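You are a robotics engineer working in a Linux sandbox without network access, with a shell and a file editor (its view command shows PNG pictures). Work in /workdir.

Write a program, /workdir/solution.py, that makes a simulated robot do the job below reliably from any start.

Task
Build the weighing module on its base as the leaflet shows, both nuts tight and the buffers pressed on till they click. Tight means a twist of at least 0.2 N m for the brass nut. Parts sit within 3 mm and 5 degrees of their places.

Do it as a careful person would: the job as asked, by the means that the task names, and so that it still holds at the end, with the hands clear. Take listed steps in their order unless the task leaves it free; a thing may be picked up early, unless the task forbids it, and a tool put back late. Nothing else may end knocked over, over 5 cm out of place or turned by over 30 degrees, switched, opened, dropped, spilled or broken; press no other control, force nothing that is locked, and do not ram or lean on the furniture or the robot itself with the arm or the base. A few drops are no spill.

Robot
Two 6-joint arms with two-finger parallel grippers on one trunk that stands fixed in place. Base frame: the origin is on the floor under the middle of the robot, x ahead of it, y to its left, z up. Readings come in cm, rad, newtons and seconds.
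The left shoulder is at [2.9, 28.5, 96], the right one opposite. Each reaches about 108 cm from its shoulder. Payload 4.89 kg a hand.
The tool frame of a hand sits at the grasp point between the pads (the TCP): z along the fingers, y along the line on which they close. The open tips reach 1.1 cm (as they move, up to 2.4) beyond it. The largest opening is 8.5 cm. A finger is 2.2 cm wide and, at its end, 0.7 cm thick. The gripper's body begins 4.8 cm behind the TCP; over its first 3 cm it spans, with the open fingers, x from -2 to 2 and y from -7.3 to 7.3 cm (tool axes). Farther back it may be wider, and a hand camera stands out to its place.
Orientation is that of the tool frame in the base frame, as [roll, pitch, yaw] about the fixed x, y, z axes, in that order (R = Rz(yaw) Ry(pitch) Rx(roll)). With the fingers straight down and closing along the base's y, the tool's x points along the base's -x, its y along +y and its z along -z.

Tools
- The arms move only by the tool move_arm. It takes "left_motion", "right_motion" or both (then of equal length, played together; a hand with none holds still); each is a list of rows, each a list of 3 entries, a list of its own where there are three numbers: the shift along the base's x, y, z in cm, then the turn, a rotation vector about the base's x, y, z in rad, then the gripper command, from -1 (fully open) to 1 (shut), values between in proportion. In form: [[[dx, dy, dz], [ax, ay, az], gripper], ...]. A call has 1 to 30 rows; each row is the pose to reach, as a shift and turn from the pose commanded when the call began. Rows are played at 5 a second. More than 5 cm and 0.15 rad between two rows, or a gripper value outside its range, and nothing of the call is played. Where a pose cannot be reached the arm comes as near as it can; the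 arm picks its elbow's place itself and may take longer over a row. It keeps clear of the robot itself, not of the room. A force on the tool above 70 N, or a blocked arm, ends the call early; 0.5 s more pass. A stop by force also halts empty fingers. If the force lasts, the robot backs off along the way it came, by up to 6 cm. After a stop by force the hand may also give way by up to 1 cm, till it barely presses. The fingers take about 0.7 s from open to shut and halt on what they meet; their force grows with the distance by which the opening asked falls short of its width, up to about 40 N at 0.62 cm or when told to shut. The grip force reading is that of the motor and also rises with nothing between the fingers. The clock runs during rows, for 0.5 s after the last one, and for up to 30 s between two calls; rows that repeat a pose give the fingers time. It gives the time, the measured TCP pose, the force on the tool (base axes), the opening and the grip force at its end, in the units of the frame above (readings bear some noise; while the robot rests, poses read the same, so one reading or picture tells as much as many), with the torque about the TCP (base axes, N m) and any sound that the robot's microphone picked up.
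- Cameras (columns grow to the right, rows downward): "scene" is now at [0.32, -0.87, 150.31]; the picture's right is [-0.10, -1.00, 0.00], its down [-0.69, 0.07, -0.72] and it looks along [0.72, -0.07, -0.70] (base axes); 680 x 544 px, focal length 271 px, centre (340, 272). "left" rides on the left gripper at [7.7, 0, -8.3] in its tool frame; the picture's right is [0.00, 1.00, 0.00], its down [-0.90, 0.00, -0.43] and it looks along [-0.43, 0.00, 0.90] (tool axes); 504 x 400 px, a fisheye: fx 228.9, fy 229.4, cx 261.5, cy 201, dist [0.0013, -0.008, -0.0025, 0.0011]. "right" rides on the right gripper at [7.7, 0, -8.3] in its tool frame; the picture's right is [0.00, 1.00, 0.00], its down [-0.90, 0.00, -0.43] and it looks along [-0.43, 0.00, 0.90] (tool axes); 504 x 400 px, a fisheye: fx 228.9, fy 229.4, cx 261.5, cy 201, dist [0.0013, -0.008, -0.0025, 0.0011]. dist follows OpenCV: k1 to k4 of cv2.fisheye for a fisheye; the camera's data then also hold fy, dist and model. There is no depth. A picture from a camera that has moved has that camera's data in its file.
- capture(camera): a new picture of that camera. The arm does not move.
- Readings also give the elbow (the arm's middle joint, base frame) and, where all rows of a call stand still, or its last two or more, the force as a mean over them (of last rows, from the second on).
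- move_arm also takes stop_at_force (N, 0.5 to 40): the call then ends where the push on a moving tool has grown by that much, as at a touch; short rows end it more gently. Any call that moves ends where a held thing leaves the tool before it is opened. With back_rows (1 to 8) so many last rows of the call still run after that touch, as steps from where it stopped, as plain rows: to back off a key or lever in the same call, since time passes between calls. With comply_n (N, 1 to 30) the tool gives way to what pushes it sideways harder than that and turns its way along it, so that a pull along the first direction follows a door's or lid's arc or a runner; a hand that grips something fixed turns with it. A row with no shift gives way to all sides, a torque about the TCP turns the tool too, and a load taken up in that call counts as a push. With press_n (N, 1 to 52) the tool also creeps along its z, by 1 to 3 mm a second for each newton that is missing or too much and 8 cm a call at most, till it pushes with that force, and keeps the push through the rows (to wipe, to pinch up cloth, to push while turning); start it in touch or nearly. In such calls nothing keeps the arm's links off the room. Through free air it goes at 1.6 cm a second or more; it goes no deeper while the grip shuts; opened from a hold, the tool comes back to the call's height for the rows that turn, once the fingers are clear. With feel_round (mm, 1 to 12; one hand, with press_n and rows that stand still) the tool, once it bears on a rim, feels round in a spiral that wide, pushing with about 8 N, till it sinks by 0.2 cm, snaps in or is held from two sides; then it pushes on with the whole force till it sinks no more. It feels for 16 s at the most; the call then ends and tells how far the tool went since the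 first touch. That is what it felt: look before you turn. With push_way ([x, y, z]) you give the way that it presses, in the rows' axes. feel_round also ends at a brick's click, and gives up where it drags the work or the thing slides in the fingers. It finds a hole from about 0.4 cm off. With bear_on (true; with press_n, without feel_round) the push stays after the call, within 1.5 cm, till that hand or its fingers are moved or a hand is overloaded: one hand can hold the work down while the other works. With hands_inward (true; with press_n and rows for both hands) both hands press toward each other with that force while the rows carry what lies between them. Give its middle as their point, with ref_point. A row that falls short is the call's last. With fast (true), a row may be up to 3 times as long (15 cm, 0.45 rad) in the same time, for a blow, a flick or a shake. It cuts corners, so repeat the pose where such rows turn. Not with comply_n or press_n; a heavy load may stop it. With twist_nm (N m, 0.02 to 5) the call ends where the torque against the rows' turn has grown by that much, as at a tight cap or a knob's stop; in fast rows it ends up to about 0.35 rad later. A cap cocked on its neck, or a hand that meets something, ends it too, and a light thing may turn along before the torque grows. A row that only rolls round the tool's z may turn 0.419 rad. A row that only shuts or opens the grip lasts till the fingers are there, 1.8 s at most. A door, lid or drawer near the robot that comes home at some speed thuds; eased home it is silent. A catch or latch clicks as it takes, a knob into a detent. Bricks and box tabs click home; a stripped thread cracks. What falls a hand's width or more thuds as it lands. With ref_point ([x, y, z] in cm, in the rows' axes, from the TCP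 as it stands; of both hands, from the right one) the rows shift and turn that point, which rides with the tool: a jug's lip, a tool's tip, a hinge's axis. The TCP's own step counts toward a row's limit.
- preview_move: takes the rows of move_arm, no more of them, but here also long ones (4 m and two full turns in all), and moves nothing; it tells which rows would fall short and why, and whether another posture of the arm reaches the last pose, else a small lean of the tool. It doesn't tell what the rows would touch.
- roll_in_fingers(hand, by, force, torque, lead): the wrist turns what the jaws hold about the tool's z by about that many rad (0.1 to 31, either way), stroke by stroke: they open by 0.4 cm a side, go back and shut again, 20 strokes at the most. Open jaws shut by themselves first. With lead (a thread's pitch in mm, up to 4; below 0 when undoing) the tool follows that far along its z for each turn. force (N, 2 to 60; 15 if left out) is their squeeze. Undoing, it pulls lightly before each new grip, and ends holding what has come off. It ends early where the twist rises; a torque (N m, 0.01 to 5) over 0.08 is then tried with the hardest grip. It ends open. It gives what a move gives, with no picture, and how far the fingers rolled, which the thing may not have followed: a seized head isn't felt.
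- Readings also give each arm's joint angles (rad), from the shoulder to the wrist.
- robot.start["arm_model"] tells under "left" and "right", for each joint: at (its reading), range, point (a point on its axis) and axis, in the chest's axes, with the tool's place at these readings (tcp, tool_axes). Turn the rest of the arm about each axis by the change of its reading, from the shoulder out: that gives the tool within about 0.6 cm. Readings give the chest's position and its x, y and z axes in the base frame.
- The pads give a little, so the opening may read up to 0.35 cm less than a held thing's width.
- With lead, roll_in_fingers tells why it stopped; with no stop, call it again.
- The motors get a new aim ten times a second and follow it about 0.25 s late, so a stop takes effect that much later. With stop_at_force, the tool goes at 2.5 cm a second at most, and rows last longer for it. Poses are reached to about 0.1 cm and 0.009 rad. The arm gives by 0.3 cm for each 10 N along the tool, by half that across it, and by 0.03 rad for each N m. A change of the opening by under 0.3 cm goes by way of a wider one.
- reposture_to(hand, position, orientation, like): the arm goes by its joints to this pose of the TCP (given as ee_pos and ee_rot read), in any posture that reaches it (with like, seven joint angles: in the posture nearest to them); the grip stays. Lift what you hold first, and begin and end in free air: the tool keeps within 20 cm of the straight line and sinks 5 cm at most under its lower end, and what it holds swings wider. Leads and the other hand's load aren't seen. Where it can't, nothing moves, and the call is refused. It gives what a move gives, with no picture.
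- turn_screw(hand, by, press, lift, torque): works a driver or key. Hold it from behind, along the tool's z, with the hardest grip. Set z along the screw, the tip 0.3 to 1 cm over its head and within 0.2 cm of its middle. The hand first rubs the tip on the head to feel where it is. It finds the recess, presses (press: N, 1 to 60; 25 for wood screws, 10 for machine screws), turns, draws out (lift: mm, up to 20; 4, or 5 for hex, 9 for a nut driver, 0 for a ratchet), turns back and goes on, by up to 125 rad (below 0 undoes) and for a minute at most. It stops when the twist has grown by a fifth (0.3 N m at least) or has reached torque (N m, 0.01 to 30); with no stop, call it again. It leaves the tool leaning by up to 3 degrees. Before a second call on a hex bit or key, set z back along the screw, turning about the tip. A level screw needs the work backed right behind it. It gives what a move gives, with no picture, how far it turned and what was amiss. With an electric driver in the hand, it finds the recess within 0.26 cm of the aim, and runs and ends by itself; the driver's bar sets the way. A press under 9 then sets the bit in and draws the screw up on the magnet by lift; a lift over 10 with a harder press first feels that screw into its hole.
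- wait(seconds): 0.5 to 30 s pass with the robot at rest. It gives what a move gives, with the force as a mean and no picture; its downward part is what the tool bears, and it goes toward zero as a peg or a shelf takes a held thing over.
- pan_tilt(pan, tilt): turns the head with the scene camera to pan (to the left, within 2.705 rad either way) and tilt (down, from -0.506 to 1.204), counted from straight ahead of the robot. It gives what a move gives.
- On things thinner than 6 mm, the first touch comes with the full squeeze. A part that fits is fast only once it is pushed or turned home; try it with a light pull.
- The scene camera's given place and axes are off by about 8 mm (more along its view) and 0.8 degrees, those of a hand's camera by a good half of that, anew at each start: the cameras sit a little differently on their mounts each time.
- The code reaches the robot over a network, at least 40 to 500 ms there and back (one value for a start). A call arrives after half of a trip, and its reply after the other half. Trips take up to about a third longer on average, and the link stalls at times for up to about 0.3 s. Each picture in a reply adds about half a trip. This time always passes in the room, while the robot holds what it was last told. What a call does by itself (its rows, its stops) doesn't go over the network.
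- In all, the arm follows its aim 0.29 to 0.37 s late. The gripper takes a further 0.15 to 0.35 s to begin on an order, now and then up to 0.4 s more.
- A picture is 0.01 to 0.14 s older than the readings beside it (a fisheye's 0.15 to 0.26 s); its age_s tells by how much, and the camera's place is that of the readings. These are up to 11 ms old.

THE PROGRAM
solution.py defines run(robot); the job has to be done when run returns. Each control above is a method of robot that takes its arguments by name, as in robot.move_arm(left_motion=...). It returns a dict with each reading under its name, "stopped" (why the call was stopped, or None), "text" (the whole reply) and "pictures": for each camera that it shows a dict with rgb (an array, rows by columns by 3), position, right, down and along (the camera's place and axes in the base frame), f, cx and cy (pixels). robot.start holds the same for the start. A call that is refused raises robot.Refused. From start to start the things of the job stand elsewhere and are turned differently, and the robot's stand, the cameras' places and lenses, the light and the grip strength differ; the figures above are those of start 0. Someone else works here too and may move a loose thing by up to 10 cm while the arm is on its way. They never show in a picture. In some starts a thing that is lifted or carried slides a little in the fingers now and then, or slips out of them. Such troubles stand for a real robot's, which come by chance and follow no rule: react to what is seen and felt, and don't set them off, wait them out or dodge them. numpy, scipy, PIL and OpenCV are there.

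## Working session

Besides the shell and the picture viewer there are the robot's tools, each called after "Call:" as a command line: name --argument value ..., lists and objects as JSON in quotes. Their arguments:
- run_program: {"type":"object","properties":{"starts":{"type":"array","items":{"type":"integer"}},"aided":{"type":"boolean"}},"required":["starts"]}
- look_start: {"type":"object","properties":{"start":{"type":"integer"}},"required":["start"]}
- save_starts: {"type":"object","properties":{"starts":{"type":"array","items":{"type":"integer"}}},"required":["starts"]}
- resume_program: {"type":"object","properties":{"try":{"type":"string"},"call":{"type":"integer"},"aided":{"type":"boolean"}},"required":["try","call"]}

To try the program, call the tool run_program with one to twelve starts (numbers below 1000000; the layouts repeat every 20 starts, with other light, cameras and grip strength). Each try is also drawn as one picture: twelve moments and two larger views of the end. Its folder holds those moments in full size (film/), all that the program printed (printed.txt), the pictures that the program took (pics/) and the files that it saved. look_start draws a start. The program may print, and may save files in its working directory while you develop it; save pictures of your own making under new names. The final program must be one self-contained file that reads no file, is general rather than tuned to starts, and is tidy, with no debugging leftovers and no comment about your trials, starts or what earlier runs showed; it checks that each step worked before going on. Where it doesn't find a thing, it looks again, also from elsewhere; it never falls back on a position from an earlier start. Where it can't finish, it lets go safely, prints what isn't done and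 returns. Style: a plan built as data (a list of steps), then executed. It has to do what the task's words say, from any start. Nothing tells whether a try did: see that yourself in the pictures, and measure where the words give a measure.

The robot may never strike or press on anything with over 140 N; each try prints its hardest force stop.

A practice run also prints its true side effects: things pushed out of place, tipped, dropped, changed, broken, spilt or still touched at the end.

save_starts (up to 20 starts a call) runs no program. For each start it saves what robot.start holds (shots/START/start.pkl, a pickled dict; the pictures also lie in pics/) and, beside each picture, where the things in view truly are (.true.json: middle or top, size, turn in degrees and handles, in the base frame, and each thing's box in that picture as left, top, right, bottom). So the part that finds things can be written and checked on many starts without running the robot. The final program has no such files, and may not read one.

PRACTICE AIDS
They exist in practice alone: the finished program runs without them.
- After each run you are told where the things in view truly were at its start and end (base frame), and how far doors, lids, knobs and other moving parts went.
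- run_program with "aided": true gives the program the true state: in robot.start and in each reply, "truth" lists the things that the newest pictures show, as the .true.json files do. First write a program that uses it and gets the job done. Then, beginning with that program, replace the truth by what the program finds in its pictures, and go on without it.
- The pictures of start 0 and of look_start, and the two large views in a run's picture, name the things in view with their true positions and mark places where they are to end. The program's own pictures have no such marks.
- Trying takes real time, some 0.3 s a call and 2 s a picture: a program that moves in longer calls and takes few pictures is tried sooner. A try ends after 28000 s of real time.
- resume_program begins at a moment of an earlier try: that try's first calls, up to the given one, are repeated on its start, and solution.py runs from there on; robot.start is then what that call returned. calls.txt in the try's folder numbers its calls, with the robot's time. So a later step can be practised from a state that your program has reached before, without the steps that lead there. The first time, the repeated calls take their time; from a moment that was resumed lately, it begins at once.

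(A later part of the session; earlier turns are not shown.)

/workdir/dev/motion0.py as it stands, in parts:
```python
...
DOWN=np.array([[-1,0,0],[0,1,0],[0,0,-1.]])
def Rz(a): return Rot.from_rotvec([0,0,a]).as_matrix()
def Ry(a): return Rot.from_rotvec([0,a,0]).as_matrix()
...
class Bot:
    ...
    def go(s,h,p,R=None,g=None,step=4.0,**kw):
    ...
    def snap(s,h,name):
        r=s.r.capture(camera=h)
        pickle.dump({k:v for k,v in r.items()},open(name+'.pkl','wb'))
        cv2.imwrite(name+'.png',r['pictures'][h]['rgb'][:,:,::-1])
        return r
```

```bash
cd /workdir && cat dev/motion0.py > solution.py; cat >> solution.py <<'E'
def run(robot):
    b=Bot(robot)
    print(dir(robot))
    r=b.go('left',[60,25,105],DOWN)
    print(r['text'])
    print(robot.preview_move(right_motion=[[[30,20,-10],[0,0,0],-1],[[50,20,-10],[0,0,0],-1]]))
    r=b.go('right',[85,-11,100],Ry(-0.6)@DOWN)
    r=b.snap('right','leaf0'); print(r['text'])
    for i,(x,y,z) in enumerate([(94,-11,100),(98,0,102),(98,-11,102),(98,-22,102),(96,-22,94),(96,-11,94),(96,0,94),(95,0,87),(95,-11,87),(95,-22,87)]):
        b.go('right',[x,y,z],Ry(-0.6)@DOWN)
        b.snap('right','leafb%d'%i)
    b.go('right',[80,-11,95],DOWN)
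    b.snap('right','base0')
    for i,(x,y,z) in enumerate([(87,-11,86),(87,-4,84),(87,-16,84),(76,-0.3,80),(76,-19,80),(70,-10,81),(82,-41,84)]):
        b.go('right',[x,y,90],DOWN)
        b.go('right',[x,y,z],DOWN)
        b.snap('right','r%d'%i)
        b.go('right',[x,y,90],DOWN)
    for i,(x,y,z) in enumerate([(76,14,84),(78,14,82),(99,20,83),(87,15,80)]):
        b.go('left',[x,y,90],DOWN)
        b.go('left',[x,y,z],DOWN)
        b.snap('left','l%d'%i)
        b.go('left',[x,y,90],DOWN)
E
```

```text
(no output)
```

Call:
run_program --starts '[0]' --aided true

```text
start 0: the program ran to its end; ended at 93 s after 70 calls; force stops 0; side effects: none; picture: runs/003_start0/film.png
truly, at the start (base frame, cm): spacer block middle [85.7, 14.9, 74.5], turned 116.0 degrees; load cell middle [74.1, 14.0, 76.5], turned -130.0 degrees; spacer block middle [73.4, -0.3, 74.5], turned -56.0 degrees; pan carrier middle [99.1, 19.9, 74.9], turned 83.0 degrees; weighing pan middle [80.4, -41.2, 75.0], turned -178.0 degrees; brass nut middle [74.5, -30.4, 74.8], turned -87.0 degrees; brass nut middle [69.9, -18.9, 74.8], turned -58.0 degrees; pan buffer middle [94.8, 5.8, 75.5], turned 69.0 degrees; pan buffer middle [75.8, -7.5, 75.5], turned -76.0 degrees; pan buffer middle [67.9, -10.2, 75.5], turned -147.0 degrees; pan buffer middle [65.1, -32.4, 75.5], turned 86.0 degrees; module base middle [85.2, -11.0, 76.7], turned -90.0 degrees; white plug middle [70.1, -65.0, 74.7], turned -90.0 degrees
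truly, at the end (base frame, cm): spacer block middle [85.7, 14.9, 74.5], turned 116.0 degrees; load cell middle [74.1, 14.0, 76.5], turned -130.0 degrees; spacer block middle [73.4, -0.3, 74.5], turned -56.0 degrees; pan carrier middle [99.1, 19.9, 74.9], turned 83.0 degrees; weighing pan middle [80.4, -41.2, 75.0], turned -178.0 degrees; brass nut middle [74.5, -30.4, 74.8], turned -87.0 degrees; brass nut middle [69.9, -18.9, 74.8], turned -58.0 degrees; pan buffer middle [94.8, 5.8, 75.5], turned 69.0 degrees; pan buffer middle [75.8, -7.5, 75.5], turned -76.0 degrees; pan buffer middle [67.9, -10.2, 75.5], turned -147.0 degrees; pan buffer middle [65.1, -32.4, 75.5], turned 86.0 degrees; green plug middle [77.9, -65.0, 74.7], turned -90.0 degrees; module base middle [85.2, -11.0, 76.7], turned -90.0 degrees; white plug middle [70.1, -65.0, 74.7], turned -90.0 degrees; blue plug middle [81.8, -70.0, 74.7], turned -90.0 degrees; red plug middle [74.0, -70.0, 74.7], turned -90.0 degrees
24, 89.96] [-3.14, 0.002, -3.136] None 36.0 []
go right [87. -4. 84.] -> [86.78, -4.23, 83.98] [-3.14, 0.002, -3.136] None 37.6 []
go right [87. -4. 90.] -> [86.83, -4.19, 89.97] [-3.14, 0.002, -3.136] None 39.6 []
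go right [ 87. -16.  90.] -> [86.89, -16.27, 90.0] [-3.14, 0.002, -3.136] None 41.4 []
go right [ 87. -16.  84.] -> [86.81, -16.24, 83.93] [-3.14, 0.002, -3.136] None 43.1 []
go right [ 87. -16.  90.] -> [86.79, -16.25, 89.98] [-3.14, 0.002, -3.136] None 45.1 []
go right [76.  -0.3 90. ] -> [75.87, -0.53, 89.9] [-3.14, 0.002, -3.136] None 47.4 []
go right [76.  -0.3 80. ] -> [75.8, -0.64, 79.99] [-3.14, 0.002, -3.136] None 49.2 []
go right [76.  -0.3 90. ] -> [75.78, -0.64, 89.98] [-3.14, 0.002, -3.136] None 51.3 []
go right [ 76. -19.  90.] -> [75.7, -19.15, 89.92] [-3.14, 0.002, -3.136] None 53.6 []
go right [ 76. -19.  80.] -> [75.85, -19.23, 79.87] [-3.14, 0.002, -3.136] None 55.4 []
go right [ 76. -19.  90.] -> [75.77, -19.31, 89.98] [-3.14, 0.002, -3.136] None 57.5 []
go right [ 70. -10.  90.] -> [69.74, -10.29, 90.02] [-3.14, 0.002, -3.136] None 59.4 []
go right [ 70. -10.  81.] -> [69.79, -10.28, 80.9] [-3.14, 0.002, -3.136] None 61.2 []
go right [ 70. -10.  90.] -> [69.79, -10.29, 89.93] [-3.14, 0.002, -3.136] None 63.3 []
go right [ 82. -41.  90.] -> [81.8, -41.21, 89.91] [-3.14, 0.002, -3.136] None 66.4 []
go right [ 82. -41.  84.] -> [81.71, -41.22, 83.91] [-3.14, 0.002, -3.136] None 68.0 []
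go right [ 82. -41.  90.] -> [81.78, -41.3, 89.86] [-3.14, 0.002, -3.136] None 70.0 []
go left [76. 14. 90.] -> [76.05, 13.96, 89.98] [-3.141, 0.0, 3.141] None 72.6 []
go left [76. 14. 84.] -> [76.08, 13.97, 83.99] [-3.141, 0.0, 3.141] None 74.2 []
go left [76. 14. 90.] -> [76.0, 13.99, 89.98] [-3.141, 0.0, 3.141] None 76.2 []
go left [78. 14. 90.] -> [77.97, 14.01, 89.96] [-3.141, 0.0, 3.141] None 77.6 []
go left [78. 14. 82.] -> [77.99, 13.94, 82.02] [-3.141, 0.0, 3.141] None 79.2 []
go left [78. 14. 90.] -> [78.0, 14.03, 90.01] [-3.141, 0.0, 3.141] None 81.2 []
go left [99. 20. 90.] -> [93.63, 18.56, 89.98] [-3.14, 0.002, 3.141] None 83.0 []
go left [99. 20. 83.] -> [93.56, 18.52, 82.99] [-3.14, 0.004, 3.141] None 84.7 []
go left [99. 20. 90.] -> [93.54, 18.61, 90.0] [-3.14, 0.005, 3.141] None 86.6 []
go left [87. 15. 90.] -> [81.54, 13.62, 89.97] [-3.14, 0.005, 3.141] None 88.7 []
go left [87. 15. 80.] -> [81.56, 13.58, 79.95] [-3.14, 0.005, 3.141] None 90.5 []
go left [87. 15. 90.] -> [81.59, 13.59, 89.97] [-3.14, 0.005, 3.141] None 92.7 []
```

```bash
cd /workdir && ls runs/003_start0 runs/003_start0/pics | head -120; head -c 6000 runs/003_start0/printed.txt; head -20 runs/003_start0/calls.txt
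```

```text
runs/003_start0:
base0.pkl
base0.png
calls.txt
film
film.png
l0.pkl
l0.png
l1.pkl
l1.png
l2.pkl
l2.png
l3.pkl
l3.png
leaf0.pkl
leaf0.png
leafb0.pkl
leafb0.png
leafb1.pkl
leafb1.png
leafb2.pkl
leafb2.png
leafb3.pkl
leafb3.png
leafb4.pkl
leafb4.png
leafb5.pkl
leafb5.png
leafb6.pkl
leafb6.png
leafb7.pkl
leafb7.png
leafb8.pkl
leafb8.png
leafb9.pkl
leafb9.png
pics
printed.txt
r0.pkl
r0.png
r1.pkl
r1.png
r2.pkl
r2.png
r3.pkl
r3.png
r4.pkl
r4.png
r5.pkl
r5.png
r6.pkl
r6.png
solution.py

runs/003_start0/pics:
000_left.json
000_left.png
000_right.json
000_right.png
000_scene.json
000_scene.png
004_right.json
004_right.png
007_right.json
007_right.png
009_right.json
009_right.png
012_right.json
012_right.png
014_right.json
014_right.png
016_right.json
016_right.png
019_right.json
019_right.png
021_right.json
021_right.png
023_right.json
023_right.png
026_right.json
026_right.png
028_right.json
028_right.png
030_right.json
030_right.png
034_right.json
034_right.png
039_right.json
039_right.png
044_right.json
044_right.png
049_right.json
049_right.png
054_right.json
054_right.png
059_right.json
059_right.png
064_right.json
064_right.png
069_left.json
069_left.png
074_left.json
074_left.png
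079_left.json
079_left.png
084_left.json
084_left.png
['Refused', '__class__', '__delattr__', '__dict__', '__dir__', '__doc__', '__eq__', '__firstlineno__', '__format__', '__ge__', '__getattr__', '__getattribute__', '__getstate__', '__gt__', '__hash__', '__init__', '__init_subclass__', '__le__', '__lt__', '__module__', '__ne__', '__new__', '__reduce__', '__reduce_ex__', '__repr__', '__setattr__', '__sizeof__', '__static_attributes__', '__str__', '__subclasshook__', '__weakref__', '_answer', '_n', 'start']
go left [ 60.  25. 105.] -> [59.92, 24.95, 104.99] [-3.141, 0.0, 3.141] None 1.8 []
time: 1.8
left_ee_pos: [59.92, 24.95, 104.99]
left_ee_rot: [-3.141, 0.0, 3.141]
left_ft_force: [-0.2, -0.5, 0.1]
left_mean force: [0.57, 0.53, 0.07]
left_moment: [0.03, -0.03, -0.03]
left_grip_width: 8.52
left_gripper_force: 0.0
left_joint angles: [0.066, 0.159, 0.0, 1.637, 1.796, 1.571, 0.066]
left_elbow: [12.79, 40.78, 138.29]
right_ee_pos: [57.04, -29.93, 99.1]
right_ee_rot: [-3.142, 0.0, 3.141]
right_ft_force: [0.5, -0.1, 0.1]
right_mean force: [0.0, -0.03, 0.09]
right_moment: [-0.03, 0.0, -0.02]
right_grip_width: 8.52
right_gripper_force: 0.0
right_joint angles: [-0.026, 0.105, 0.0, 1.857, 1.962, 1.571, -0.026]
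right_elbow: [10.31, -41.22, 138.4]
left joints allow a turn about the tool's z of: [2.967, -2.967]
chest position: [0.01, 0.01, 96.01]
chest axes: [[1.0, 0.0, 0.0], [0.0, 1.0, 0.0], [0.0, 0.0, 1.0]]
head pan, tilt: [-0.098, 0.768]
{'stopped': None, 'text': 'right hand would fall short: row 2 (row 2: joint 3 at its end (1 is at the shoulder); short by 15.9 cm and 0.0 rad; no clear posture reaches the last pose from here)', 'right hand would fall short': 'row 2 (row 2: joint 3 at its end (1 is at the shoulder); short by 15.9 cm and 0.0 rad; no clear posture reaches the last pose from here)', 'truth': [{'name': 'spacer block', 'centre': [85.7, 14.9, 74.5], 'size': [4.4, 3.0, 1.0], 'yaw': 116.0, 'tilt': 0, 'foot_top_z': [74.0, 75.0]}, {'name': 'load cell', 'centre': [74.1, 14.0, 76.5], 'size': [13.4, 3.0, 5.1], 'yaw': -130.0, 'tilt': 0, 'foot_top_z': [74.0, 79.1]}, {'name': 'spacer block', 'centre': [73.4, -0.3, 74.5], 'size': [4.4, 3.0, 1.0], 'yaw': -56.0, 'tilt': 0, 'foot_top_z': [74.0, 75.0]}, {'name': 'pan carrier', 'centre': [99.1, 19.9, 74.9], 'size': [11.6, 10.8, 1.9], 'yaw': 83.0, 'tilt': 0, 'foot_top_z': [74.0, 75.9]}, {'name': 'weighing pan', 'centre': [80.4, -41.2, 75.0], 'size': [14.0, 12.0, 2.0], 'yaw': -178.0, 'tilt': 0, 'foot_top_z': [74.0, 76.0]}, {'name': 'brass nut', 'centre': [74.5, -30.4, 74.8], 'size': [2.7, 2.7, 1.6], 'yaw': -87.0, 'tilt': 0, 'foot_top_z': [74.0, 75.6]}, {'name': 'brass nut', 'centre': [69.9, -18.9, 74.8], 'size': [2.7, 2.7, 1.6], 'yaw': -58.0, 'tilt': 0, 'foot_top_z': [74.0, 75.6]}, {'name': 'pan buffer', 'centre': [94.8, 5.8, 75.5], 'size': [1.8, 1.8, 3.1], 'yaw': 69.0, 'tilt': 0, 'foot_top_z': [74.0, 77.1]}, {'name': 'pan buffer', 'centre': [75.8, -7.5, 75.5], 'size': [1.8, 1.8, 3.1], 'yaw': -76.0, 'tilt': 0, 'foot_top_z': [74.0, 77.1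]}, {'name': 'pan buffer', 'centre': [67.9, -10.2, 75.5], 'size': [1.8, 1.8, 3.1], 'yaw': -147.0, 'tilt': 0, 'foot_top_z': [74.0, 77.1]}, {'name': 'pan buffer', 'centre': [65.1, -32.4, 75.5], 'size': [1.8, 1.8, 3.1], 'yaw': 86.0, 'tilt': 0, 'foot_top_z': [74.0, 77.1]}, {'name': 'module base', 'centre': [85.2, -11.0, 76.7], 'size': [21.0, 13.0, 5.5], 'yaw': -90.0, 'tilt': 0, 'foot_top_z': [74.0, 79.5]}, {'name': 'white plug', 'centre': [70.1, -65.0, 74.7], 'size': [1.4, 1.4, 5.0], 'yaw': -90.0, 'tilt': 90, 'foot_top_z': [74.0, 75.4]}], 'pictures': {}}
go right [ 85. -11. 100.] -> [85.0, -11.11, 100.03] [-3.136, 0.599, -3.142] None 5.0 []
taken
go right [ 94. -11. 100.] -> [93.88, -11.07, 99.98] [-3.136, 0.599, -3.142] None 7.2 []
go right [ 98.   0. 102.] -> [97.77, -0.34, 101.89] [3.14, 0.6, -3.138] None 9.1 []
go right [ 98. -11. 102.] -> [97.84, -11.35, 101.93] [3.14, 0.602, -3.14] None 11.2 []
go right [ 98. -22. 102.] -> [97.82, -22.26, 101.88] [3.14, 0.602, -3.14] None 13.5 []
go right [ 96. -22.  94.] -> [95.92, -22.23, 93.84] [3.14, 0.602, -3.14] None 15.6 []
go right [ 96. -11.  94.] -> [95.77, -11.3, 93.92] [3.141, 0.602, -3.14] None 17.8 []
go right [96.  0. 94.] -> [95.76, -0.26, 93.77] [3.141, 0.602, -3.14] None 20.0 []
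go right [95.  0. 87.] -> [94.83, -0.28, 86.9] [3.14, 0.602, -3.14] None 21.9 []
go right [ 95. -11.  87.] -> [94.75, -11.19, 86.9] [3.14, 0.602, -3.14] None 24.1 []
go right [ 95. -22.  87.] -> [94.84, -22.27, 86.9] [3.14, 0.602, -3.14] None 26.2 []
go right [ 80. -11.  95.] -> [79.74, -11.23, 95.0] [-3.14, 0.002, -3.136] None 29.0 []
go right [ 87. -11.  90.] -> [86.74, -11.33, 89.91] [-3.14, 0.002, -3.136] None 31.2 []
go right [ 87. -11.  86.] -> [86.74, -11.32, 85.92] [-3.14, 0.002, -3.136] None 32.6 []
go right [ 87. -11.  90.] -> [86.8, -11.3, 89.9] [-3.14, 0.002, -3.136] None 34.3 []
go right [87. -4. 90.] -> [86.76, -4.24, 89.96] [-3.14, 0.002, -3.136] None 36.0 []
go right [87. -4. 84.] -> [86.78, -4.23, 83.98] [-3.14, 0.002, -3.136] None 37.6 []
go right [87. -4. 90.] -> [86.83, -4.19, 89.97] [-3.14, 0.002, -3.136] None 39.6 []
go right [ 87. -16.  90.] -> [86.89, -16.27, 90.0] [-3.14, 0.002, -3.136] None 41.4 []
go right [ 87. -16.  84.] -> [86.81, -16.24, 83.93] [-3.14, 0.002, -3.136] None 43.1 []
go right [ 87. -16.  90.] -> [86.79, -16.25, 89.98] [-3.14, 0.002, -3.136] None 45.1 []
go right [76.  -0.3 90. ] -> [75.87, -0.53, 89.9] [-3.14, 0.002, -3.136] None 47.4 []
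go right [76.  -0.3 80. ] -> [75.8, -0.64, 79.99] [-3.14, 0.002, -3.136] None 49.2 []
go right [76.  -0.3 90. ] -> [75.78, -0.64, 89.98] [-3.14, 0.002, -3.136] None 51.3 []
go right [ 76. -19.  90.] -> [75.7, -19.15, 89.92] [-3.14, 0.002, -3.136] None 53.6 []
go right [ 76. -19.  80.] -> [75.85, -19.23, 79.87] [-3.14, 0.002, -3.136] None 55.4 []
go right [ 76. -19.  90.] -> [75.77, -19.31, 89.98] [-3.14, 0.002, -3.136] None 57.5 []
go right [ 70. -10.  90.] -> [69.74, -10.29, 90.02] [-3.14, 0.002, -3.136] None 59.4 []
go right [ 70. -10.  81.] -> [69.79, -10.28, 80.9] [-3.11 1.8 s move_arm
2 2.0 s preview_move
3 5.0 s move_arm
4 5.2 s capture
5 7.2 s move_arm
6 7.4 s capture
7 9.1 s move_arm
8 9.3 s capture
9 11.2 s move_arm
10 11.5 s capture
11 13.5 s move_arm
12 13.7 s capture
13 15.6 s move_arm
14 15.8 s capture
15 17.8 s move_arm
16 18.1 s capture
17 20.0 s move_arm
18 20.2 s capture
19 21.9 s move_arm
20 22.1 s capture
```

View /workdir/runs/003_start0/film.png

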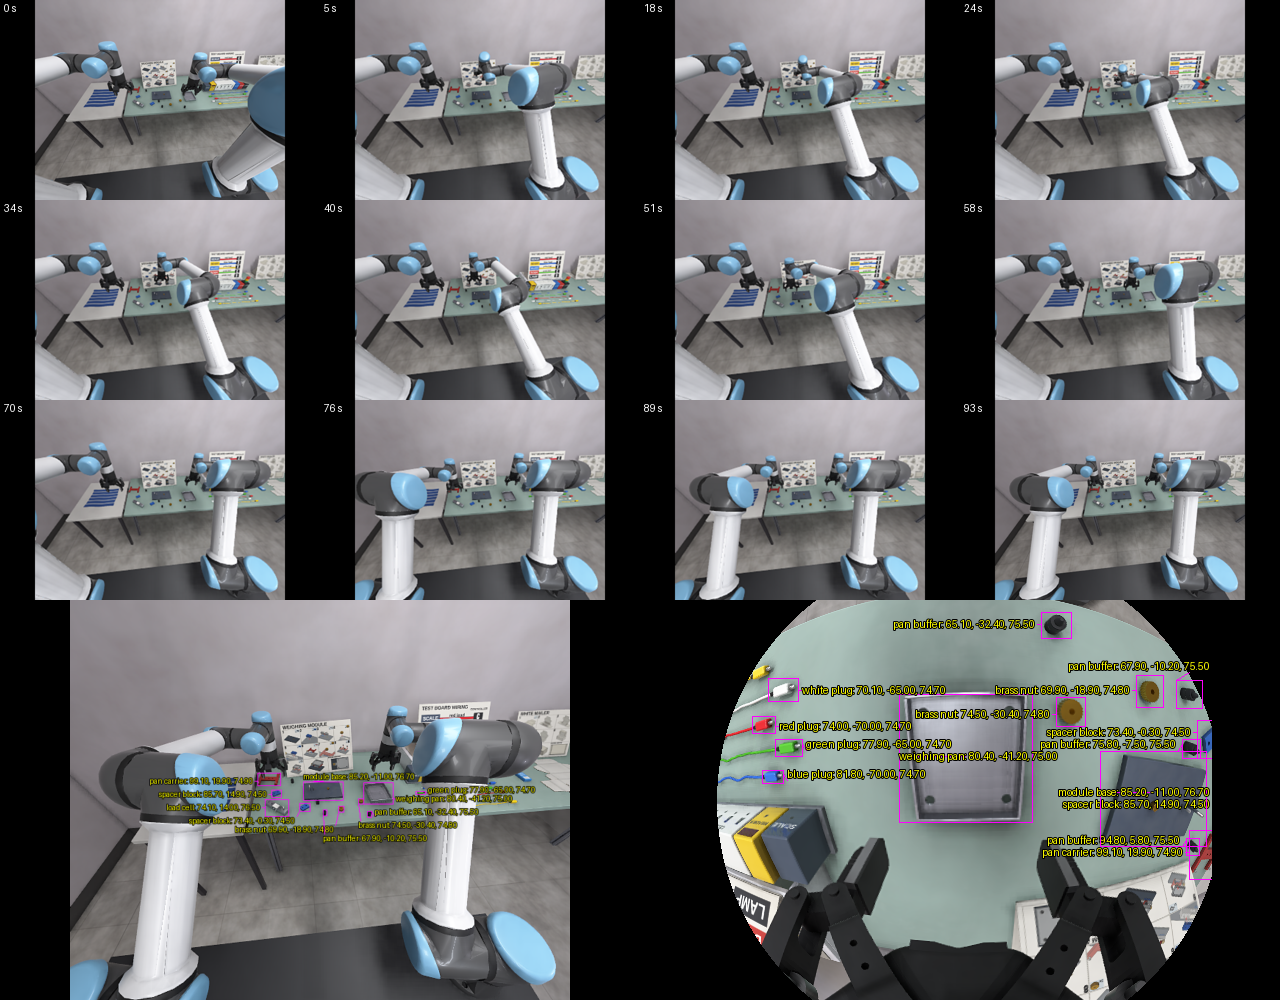

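```bash
cd /workdir && cat > dev/cam.py <<'E'
import numpy as np, cv2, pickle
def load(fn,h=None):
    r=pickle.load(open(fn,'rb'))
    ps=r['pictures']
    return ps[h] if h else list(ps.values())[0]
def project(c,P):
    P=np.asarray(P,float)-c['position']
    x=P@c['right'];y=P@c['down'];z=P@c['along']
    if c.get('model')=='fisheye':
        r=np.hypot(x,y)+1e-9; th=np.arctan2(r,z); k=c['dist']
        t2=th*th; d=th*(1+t2*(k[0]+t2*(k[1]+t2*(k[2]+t2*k[3]))))
        return np.stack([c['cx']+c['f']*d*x/r,c['cy']+c['fy']*d*y/r],-1)
    return np.stack([c['cx']+c['f']*x/z,c['cy']+c['f']*y/z],-1)
def ray(c,uv):
    uv=np.asarray(uv,float)
    if c.get('model')=='fisheye':
        x=(uv[...,0]-c['cx'])/c['f'];y=(uv[...,1]-c['cy'])/c['fy'];d=np.hypot(x,y)+1e-9;th=d.copy();k=c['dist']
        for _ in range(8):
            t2=th*th; th=d/(1+t2*(k[0]+t2*(k[1]+t2*(k[2]+t2*k[3]))))
        s=np.sin(th)/d; v=np.stack([x*s,y*s,np.cos(th)],-1)
    else:
        v=np.stack([(uv[...,0]-c['cx'])/c['f'],(uv[...,1]-c['cy'])/c['f'],np.ones(uv.shape[:-1])],-1)
        v/=np.linalg.norm(v,axis=-1,keepdims=True)
    return v@np.stack([c['right'],c['down'],c['along']])
def plane(c,o,u,v,w,h,s):
    gx,gy=np.meshgrid(np.arange(w)/s,np.arange(h)/s)
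    P=np.array(o)+gx[...,None]*np.array(u)+gy[...,None]*np.array(v)
    uv=project(c,P).astype(np.float32)
    return cv2.remap(c['rgb'],uv[...,0],uv[...,1],cv2.INTER_CUBIC)
def onz(c,uv,z):
    d=ray(c,uv); t=(z-c['position'][2])/d[...,2]
    return c['position']+d*t[...,None]
E
python3 -c "
import cv2,numpy as np
ims=[cv2.imread(f'runs/003_start0/leafb{i}.png')[::-1,::-1] for i in range(1,10)]
cv2.imwrite('v/z.png',np.vstack([np.hstack(ims[i*3:i*3+3]) for i in range(3)]))
"
```

```text
(no output)
```

View /workdir/v/z.png

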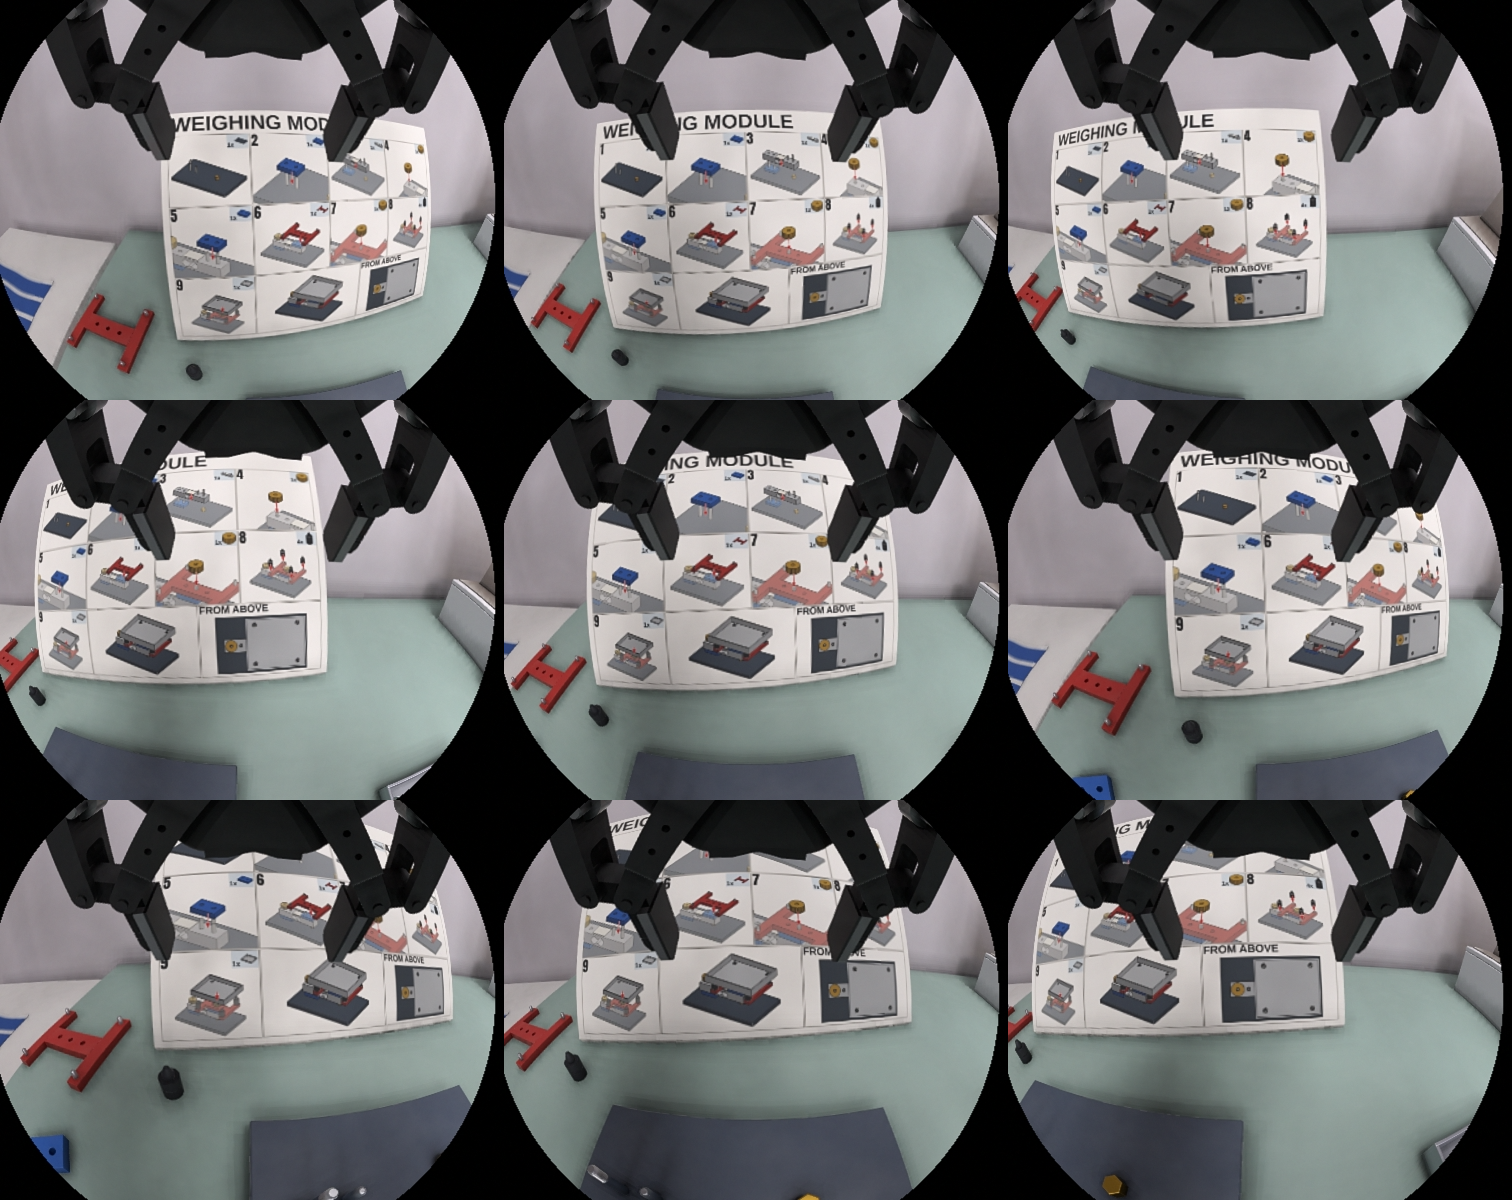

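```bash
cd /workdir && python3 -c "
import cv2,numpy as np
a=cv2.imread('runs/003_start0/leafb5.png')[::-1,::-1]
b=cv2.imread('runs/003_start0/leafb4.png')[::-1,::-1]
c=cv2.imread('runs/003_start0/leafb6.png')[::-1,::-1]
f=lambda i:cv2.resize(i,None,fx=5,fy=5,interpolation=cv2.INTER_LANCZOS4)
cv2.imwrite('v/z.png',f(a[60:300,80:400]))
ims=[cv2.imread(f'runs/003_start0/{n}.png')[::-1,::-1] for n in 'r0 r1 r2 r3 r4 r5 r6 l0 l1'.split()]
cv2.imwrite('v/z2.png',np.vstack([np.hstack(ims[i*3:i*3+3]) for i in range(3)]))
"
```

```text
(no output)
```

View /workdir/v/z.png

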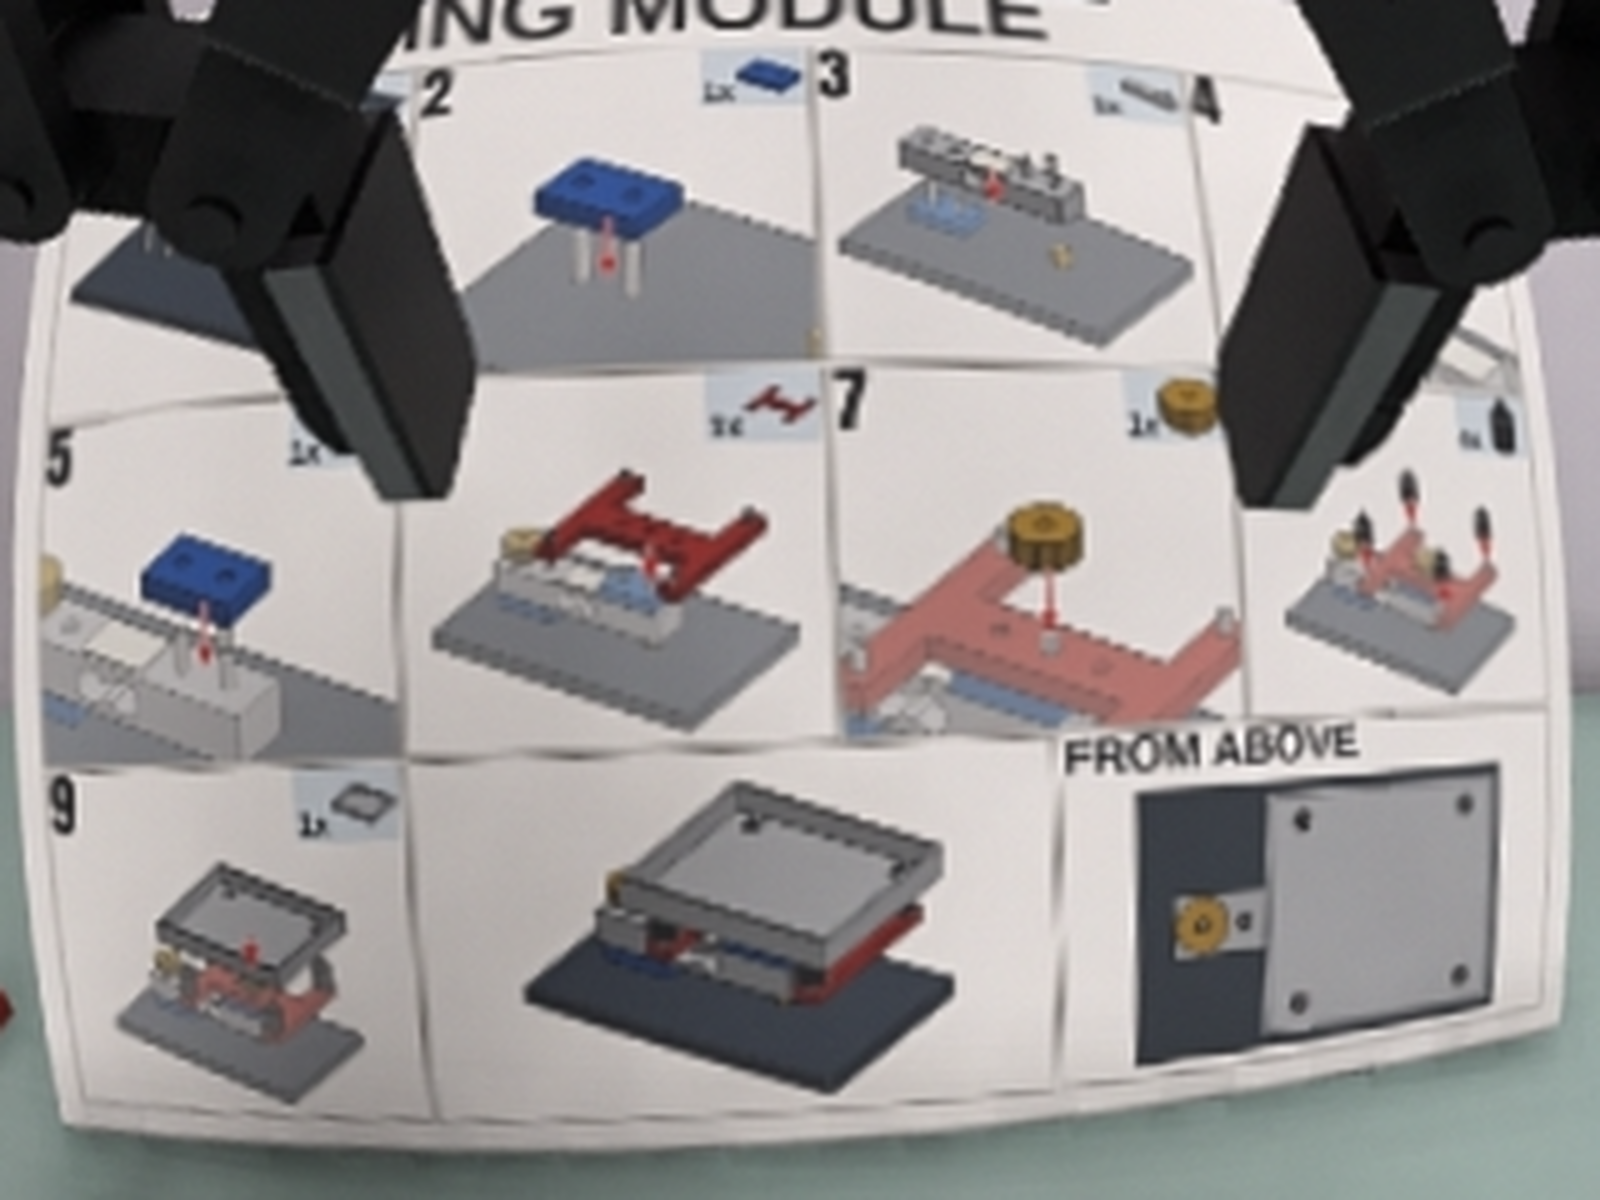

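View /workdir/v/z2.png

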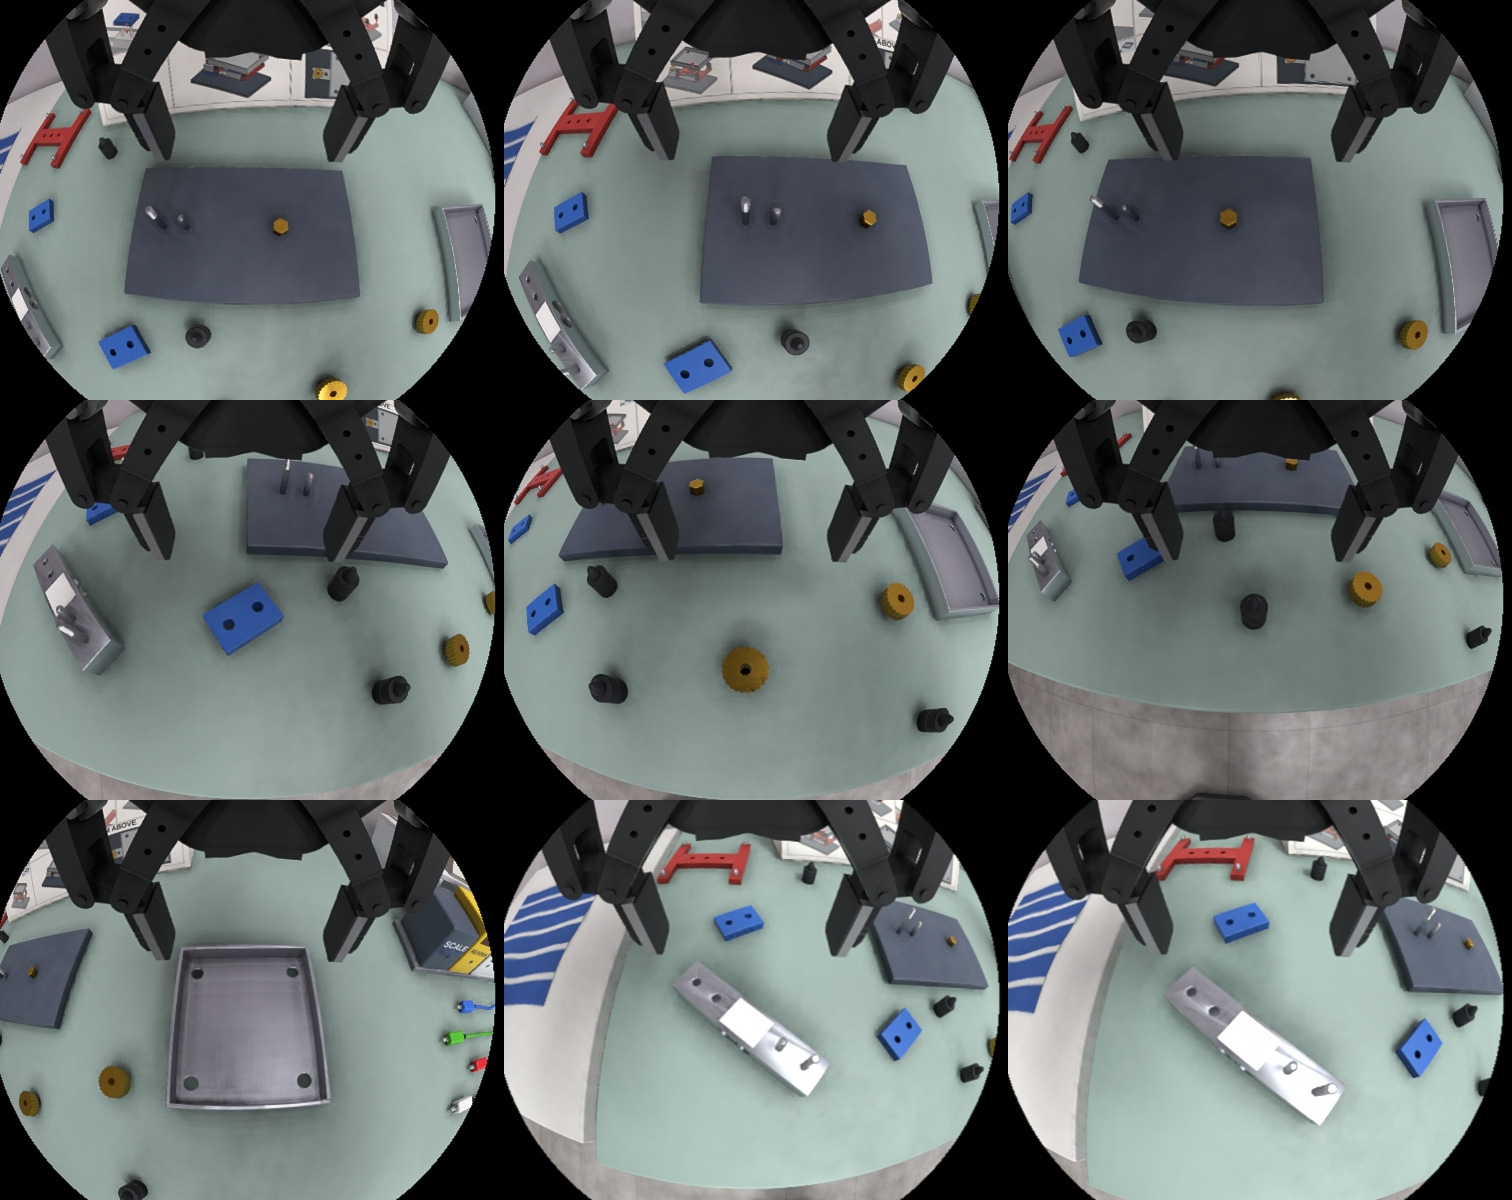

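```bash
cd /workdir && python3 -c "
import sys; sys.path.insert(0,'dev')
from cam import *
ims=[]
for s in range(20):
    st=pickle.load(open(f'shots/{s}/start.pkl','rb'))
    c=st['pictures']['scene']
    im=plane(c,[115,35,74.8],[0,-1,0],[-1,0,0],400,240,4)[:,:,::-1].copy()
    for x in (85.2,90.2): cv2.line(im,(0,int((115-x)*4)),(400,int((115-x)*4)),(0,255,255),1)
    for y in (-11,-16): cv2.line(im,(int((35-y)*4),0),(int((35-y)*4),240),(0,255,255),1)
    cv2.putText(im,str(s),(5,20),0,0.7,(0,0,255),2)
    ims.append(im)
cv2.imwrite('v/z.png',np.vstack([np.hstack(ims[i*4:i*4+4]) for i in range(5)]))
"
```

```text
(no output)
```

View /workdir/v/z.png

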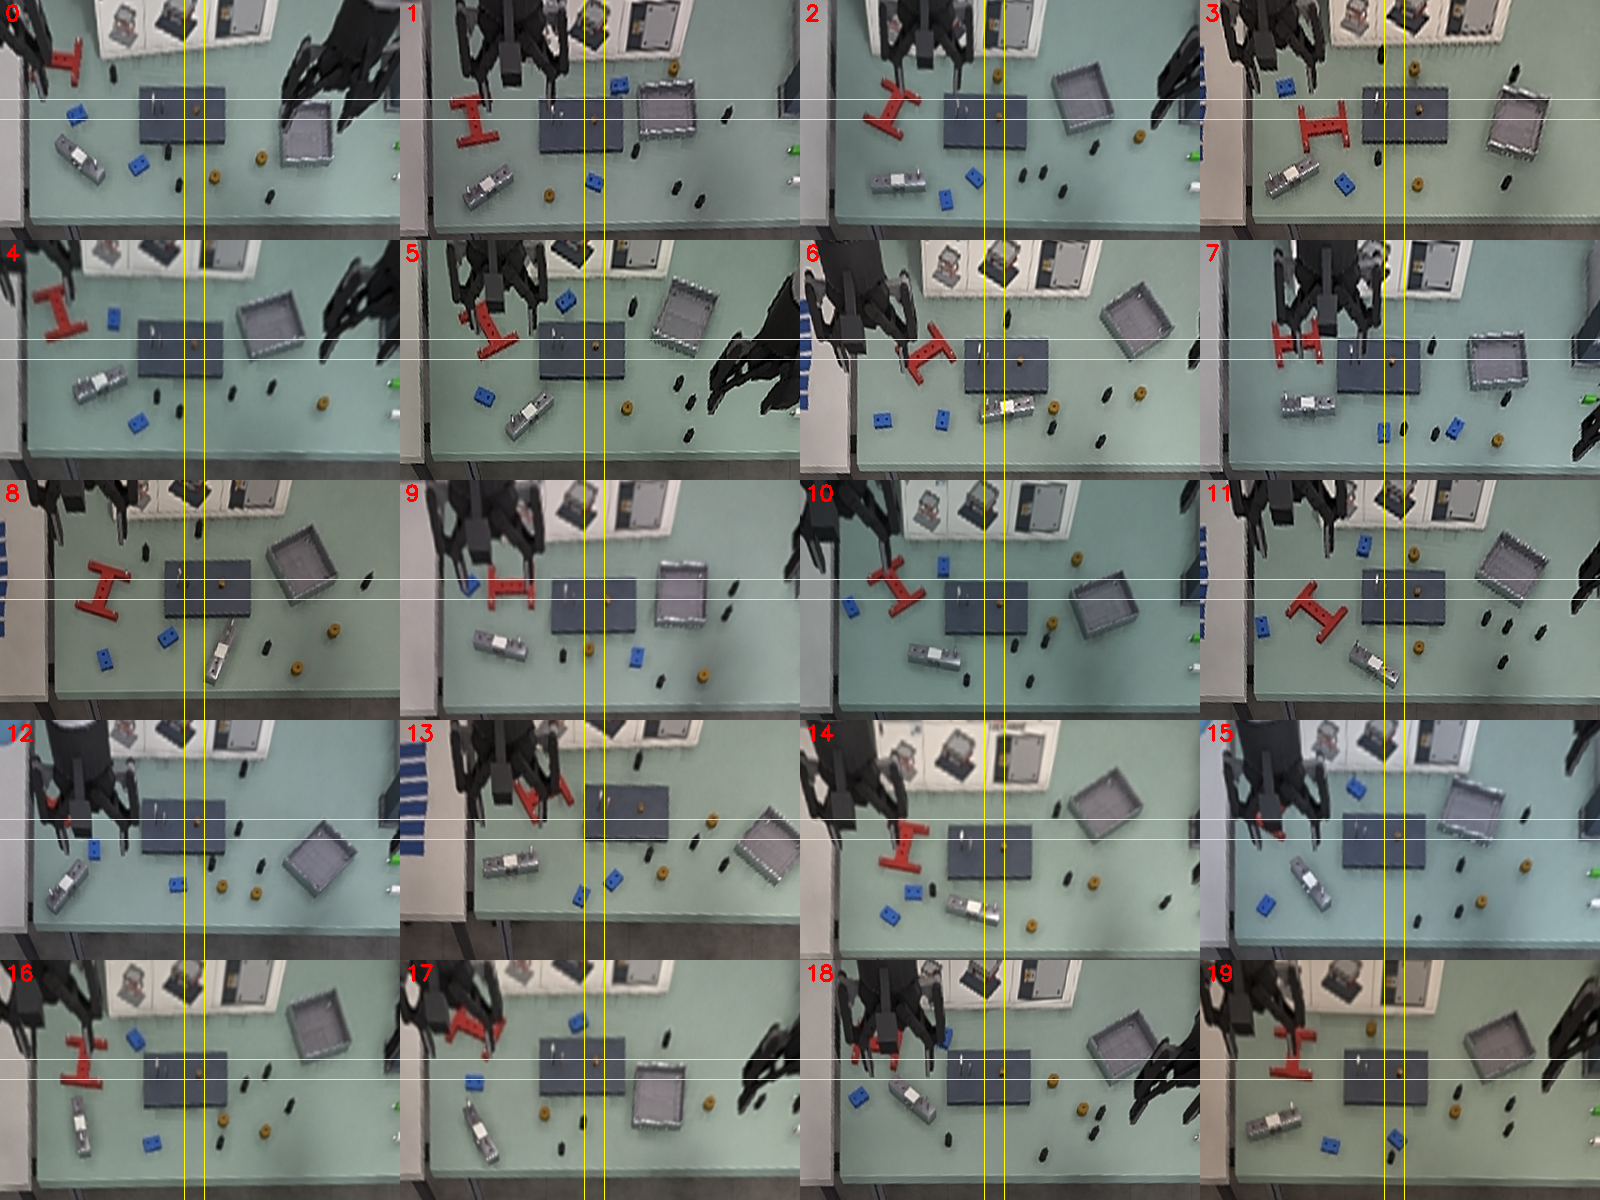

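```bash
cd /workdir
cat dev/motion0.py > solution.py; cat >> solution.py <<'E'
CAM=np.array([7.7,0,-8.3]); AL=np.array([-0.43,0,0.9])
def view(b,h,target,dist,yaw,tilt,name,via=True):
    R=Rz(yaw)@Ry(-tilt)@DOWN
    d=R@np.array([-0.25,0,0.968])
    p=np.array(target)-d*dist-R@CAM
    if via: b.go(h,[b.p[h][0],b.p[h][1],max(b.p[h][2],86)])
    rv=Rot.from_matrix(R@b.R[h].T).as_rotvec()
    if via: b.go(h,[p[0],p[1],max(p[2],86)],R)
    r=b.go(h,p,R)
    if np.linalg.norm(np.array(r[h+'_ee_pos'])-p)>0.3: b.p[h]=np.array(r[h+'_ee_pos'])
    b.r.wait(seconds=0.5)
    r=b.snap(h,name)
    pickle.dump({'pictures':r['pictures'],'p':b.last[h+'_ee_pos'],'rot':b.last[h+'_ee_rot'],'keys':list(r)},open(name+'.pkl','wb'))
def run(robot):
    b=Bot(robot)
    b.go('left',[60,28,105],DOWN)
    b.go('right',[80,-20,90],DOWN)
    for d in [0.02,0.02,0.02,0.05,0.05,0.1,0.1,-0.02,-0.02,-0.05,-0.1,0,0,0]:
        r=robot.move_arm(right_motion=[[[d,0,0],[0,0,0],-1]]*2)
        print(d,r['right_ee_pos'],r['right_ee_rot'],r['time'])
    b.p['right']=b.p['right']+[0.17,0,0]
    for g in [-0.8,-0.5,-0.2,0,0.2,0.4,0.6,0.8,0.9,1.0,0.5,-1]:
        r=robot.move_arm(right_motion=[[[0,0,0],[0,0,0],g]])
        r=robot.wait(seconds=0.5)
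        print(g,r['right_ee_pos'],r['right_grip_width'],r['right_gripper_force'],r['time'])
        if g in(0,0.4,1.0,-0.5): b.snap('right','g%+.1f'%g)
    k=0
    for yaw,tilt,dist in [(0,0,22),(0.8,0,20),(1.57,0,20),(-0.8,0,20),(-1.57,0,20),(-2.3,0,20),(0,0.4,20),(0.6,0.4,22),(-0.8,0.4,20),(0,-0.2,20)]:
        view(b,'right',[82,-11,75],dist,yaw,tilt,'cal%d'%k,via=False); k+=1
    k=0
    for yaw,tilt in [(0,0.5),(-1.0,0.4),(1.0,0.4),(0,0)]:
        view(b,'right',[85.2,-4.5,77],13.5,yaw,tilt,'pins%d'%k); k+=1
    for name,t,dist in [('spacer',[73.4,-0.3,74.5],12.5),('nut',[69.9,-18.9,74.8],12.5),('buf',[65.1,-32.4,75.5],12.5),('pan',[80.4,-41.2,75],15)]:
        for k,(yaw,tilt) in enumerate([(0,0),(1.2,0.1),(-1.2,0.1),(0,0.5)]):
            view(b,'right',t,dist+tilt*3,yaw,tilt,name+'%d'%k)
    b.go('right',[65,-40,95],DOWN)
    for k,(yaw,tilt) in enumerate([(0,0),(0.9,0),(-0.7,0.1),(-0.7,0.6),(-2.2,0.2),(2.4,0.4)]):
        if k==5: b.go('left',[74,14,92],DOWN)
        view(b,'left',[74.1,14,76.5],15.5,yaw,tilt,'cell%d'%k)
    b.go('left',[74,14,92],DOWN)
    for k,(yaw,tilt) in enumerate([(0,0.35),(-0.7,0.4),(0.3,0.6),(-0.3,0.7)]):
        view(b,'left',[99.1,19.9,75],16,yaw,tilt,'carr%d'%k,via=False)
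E
```

```text
(no output)
```

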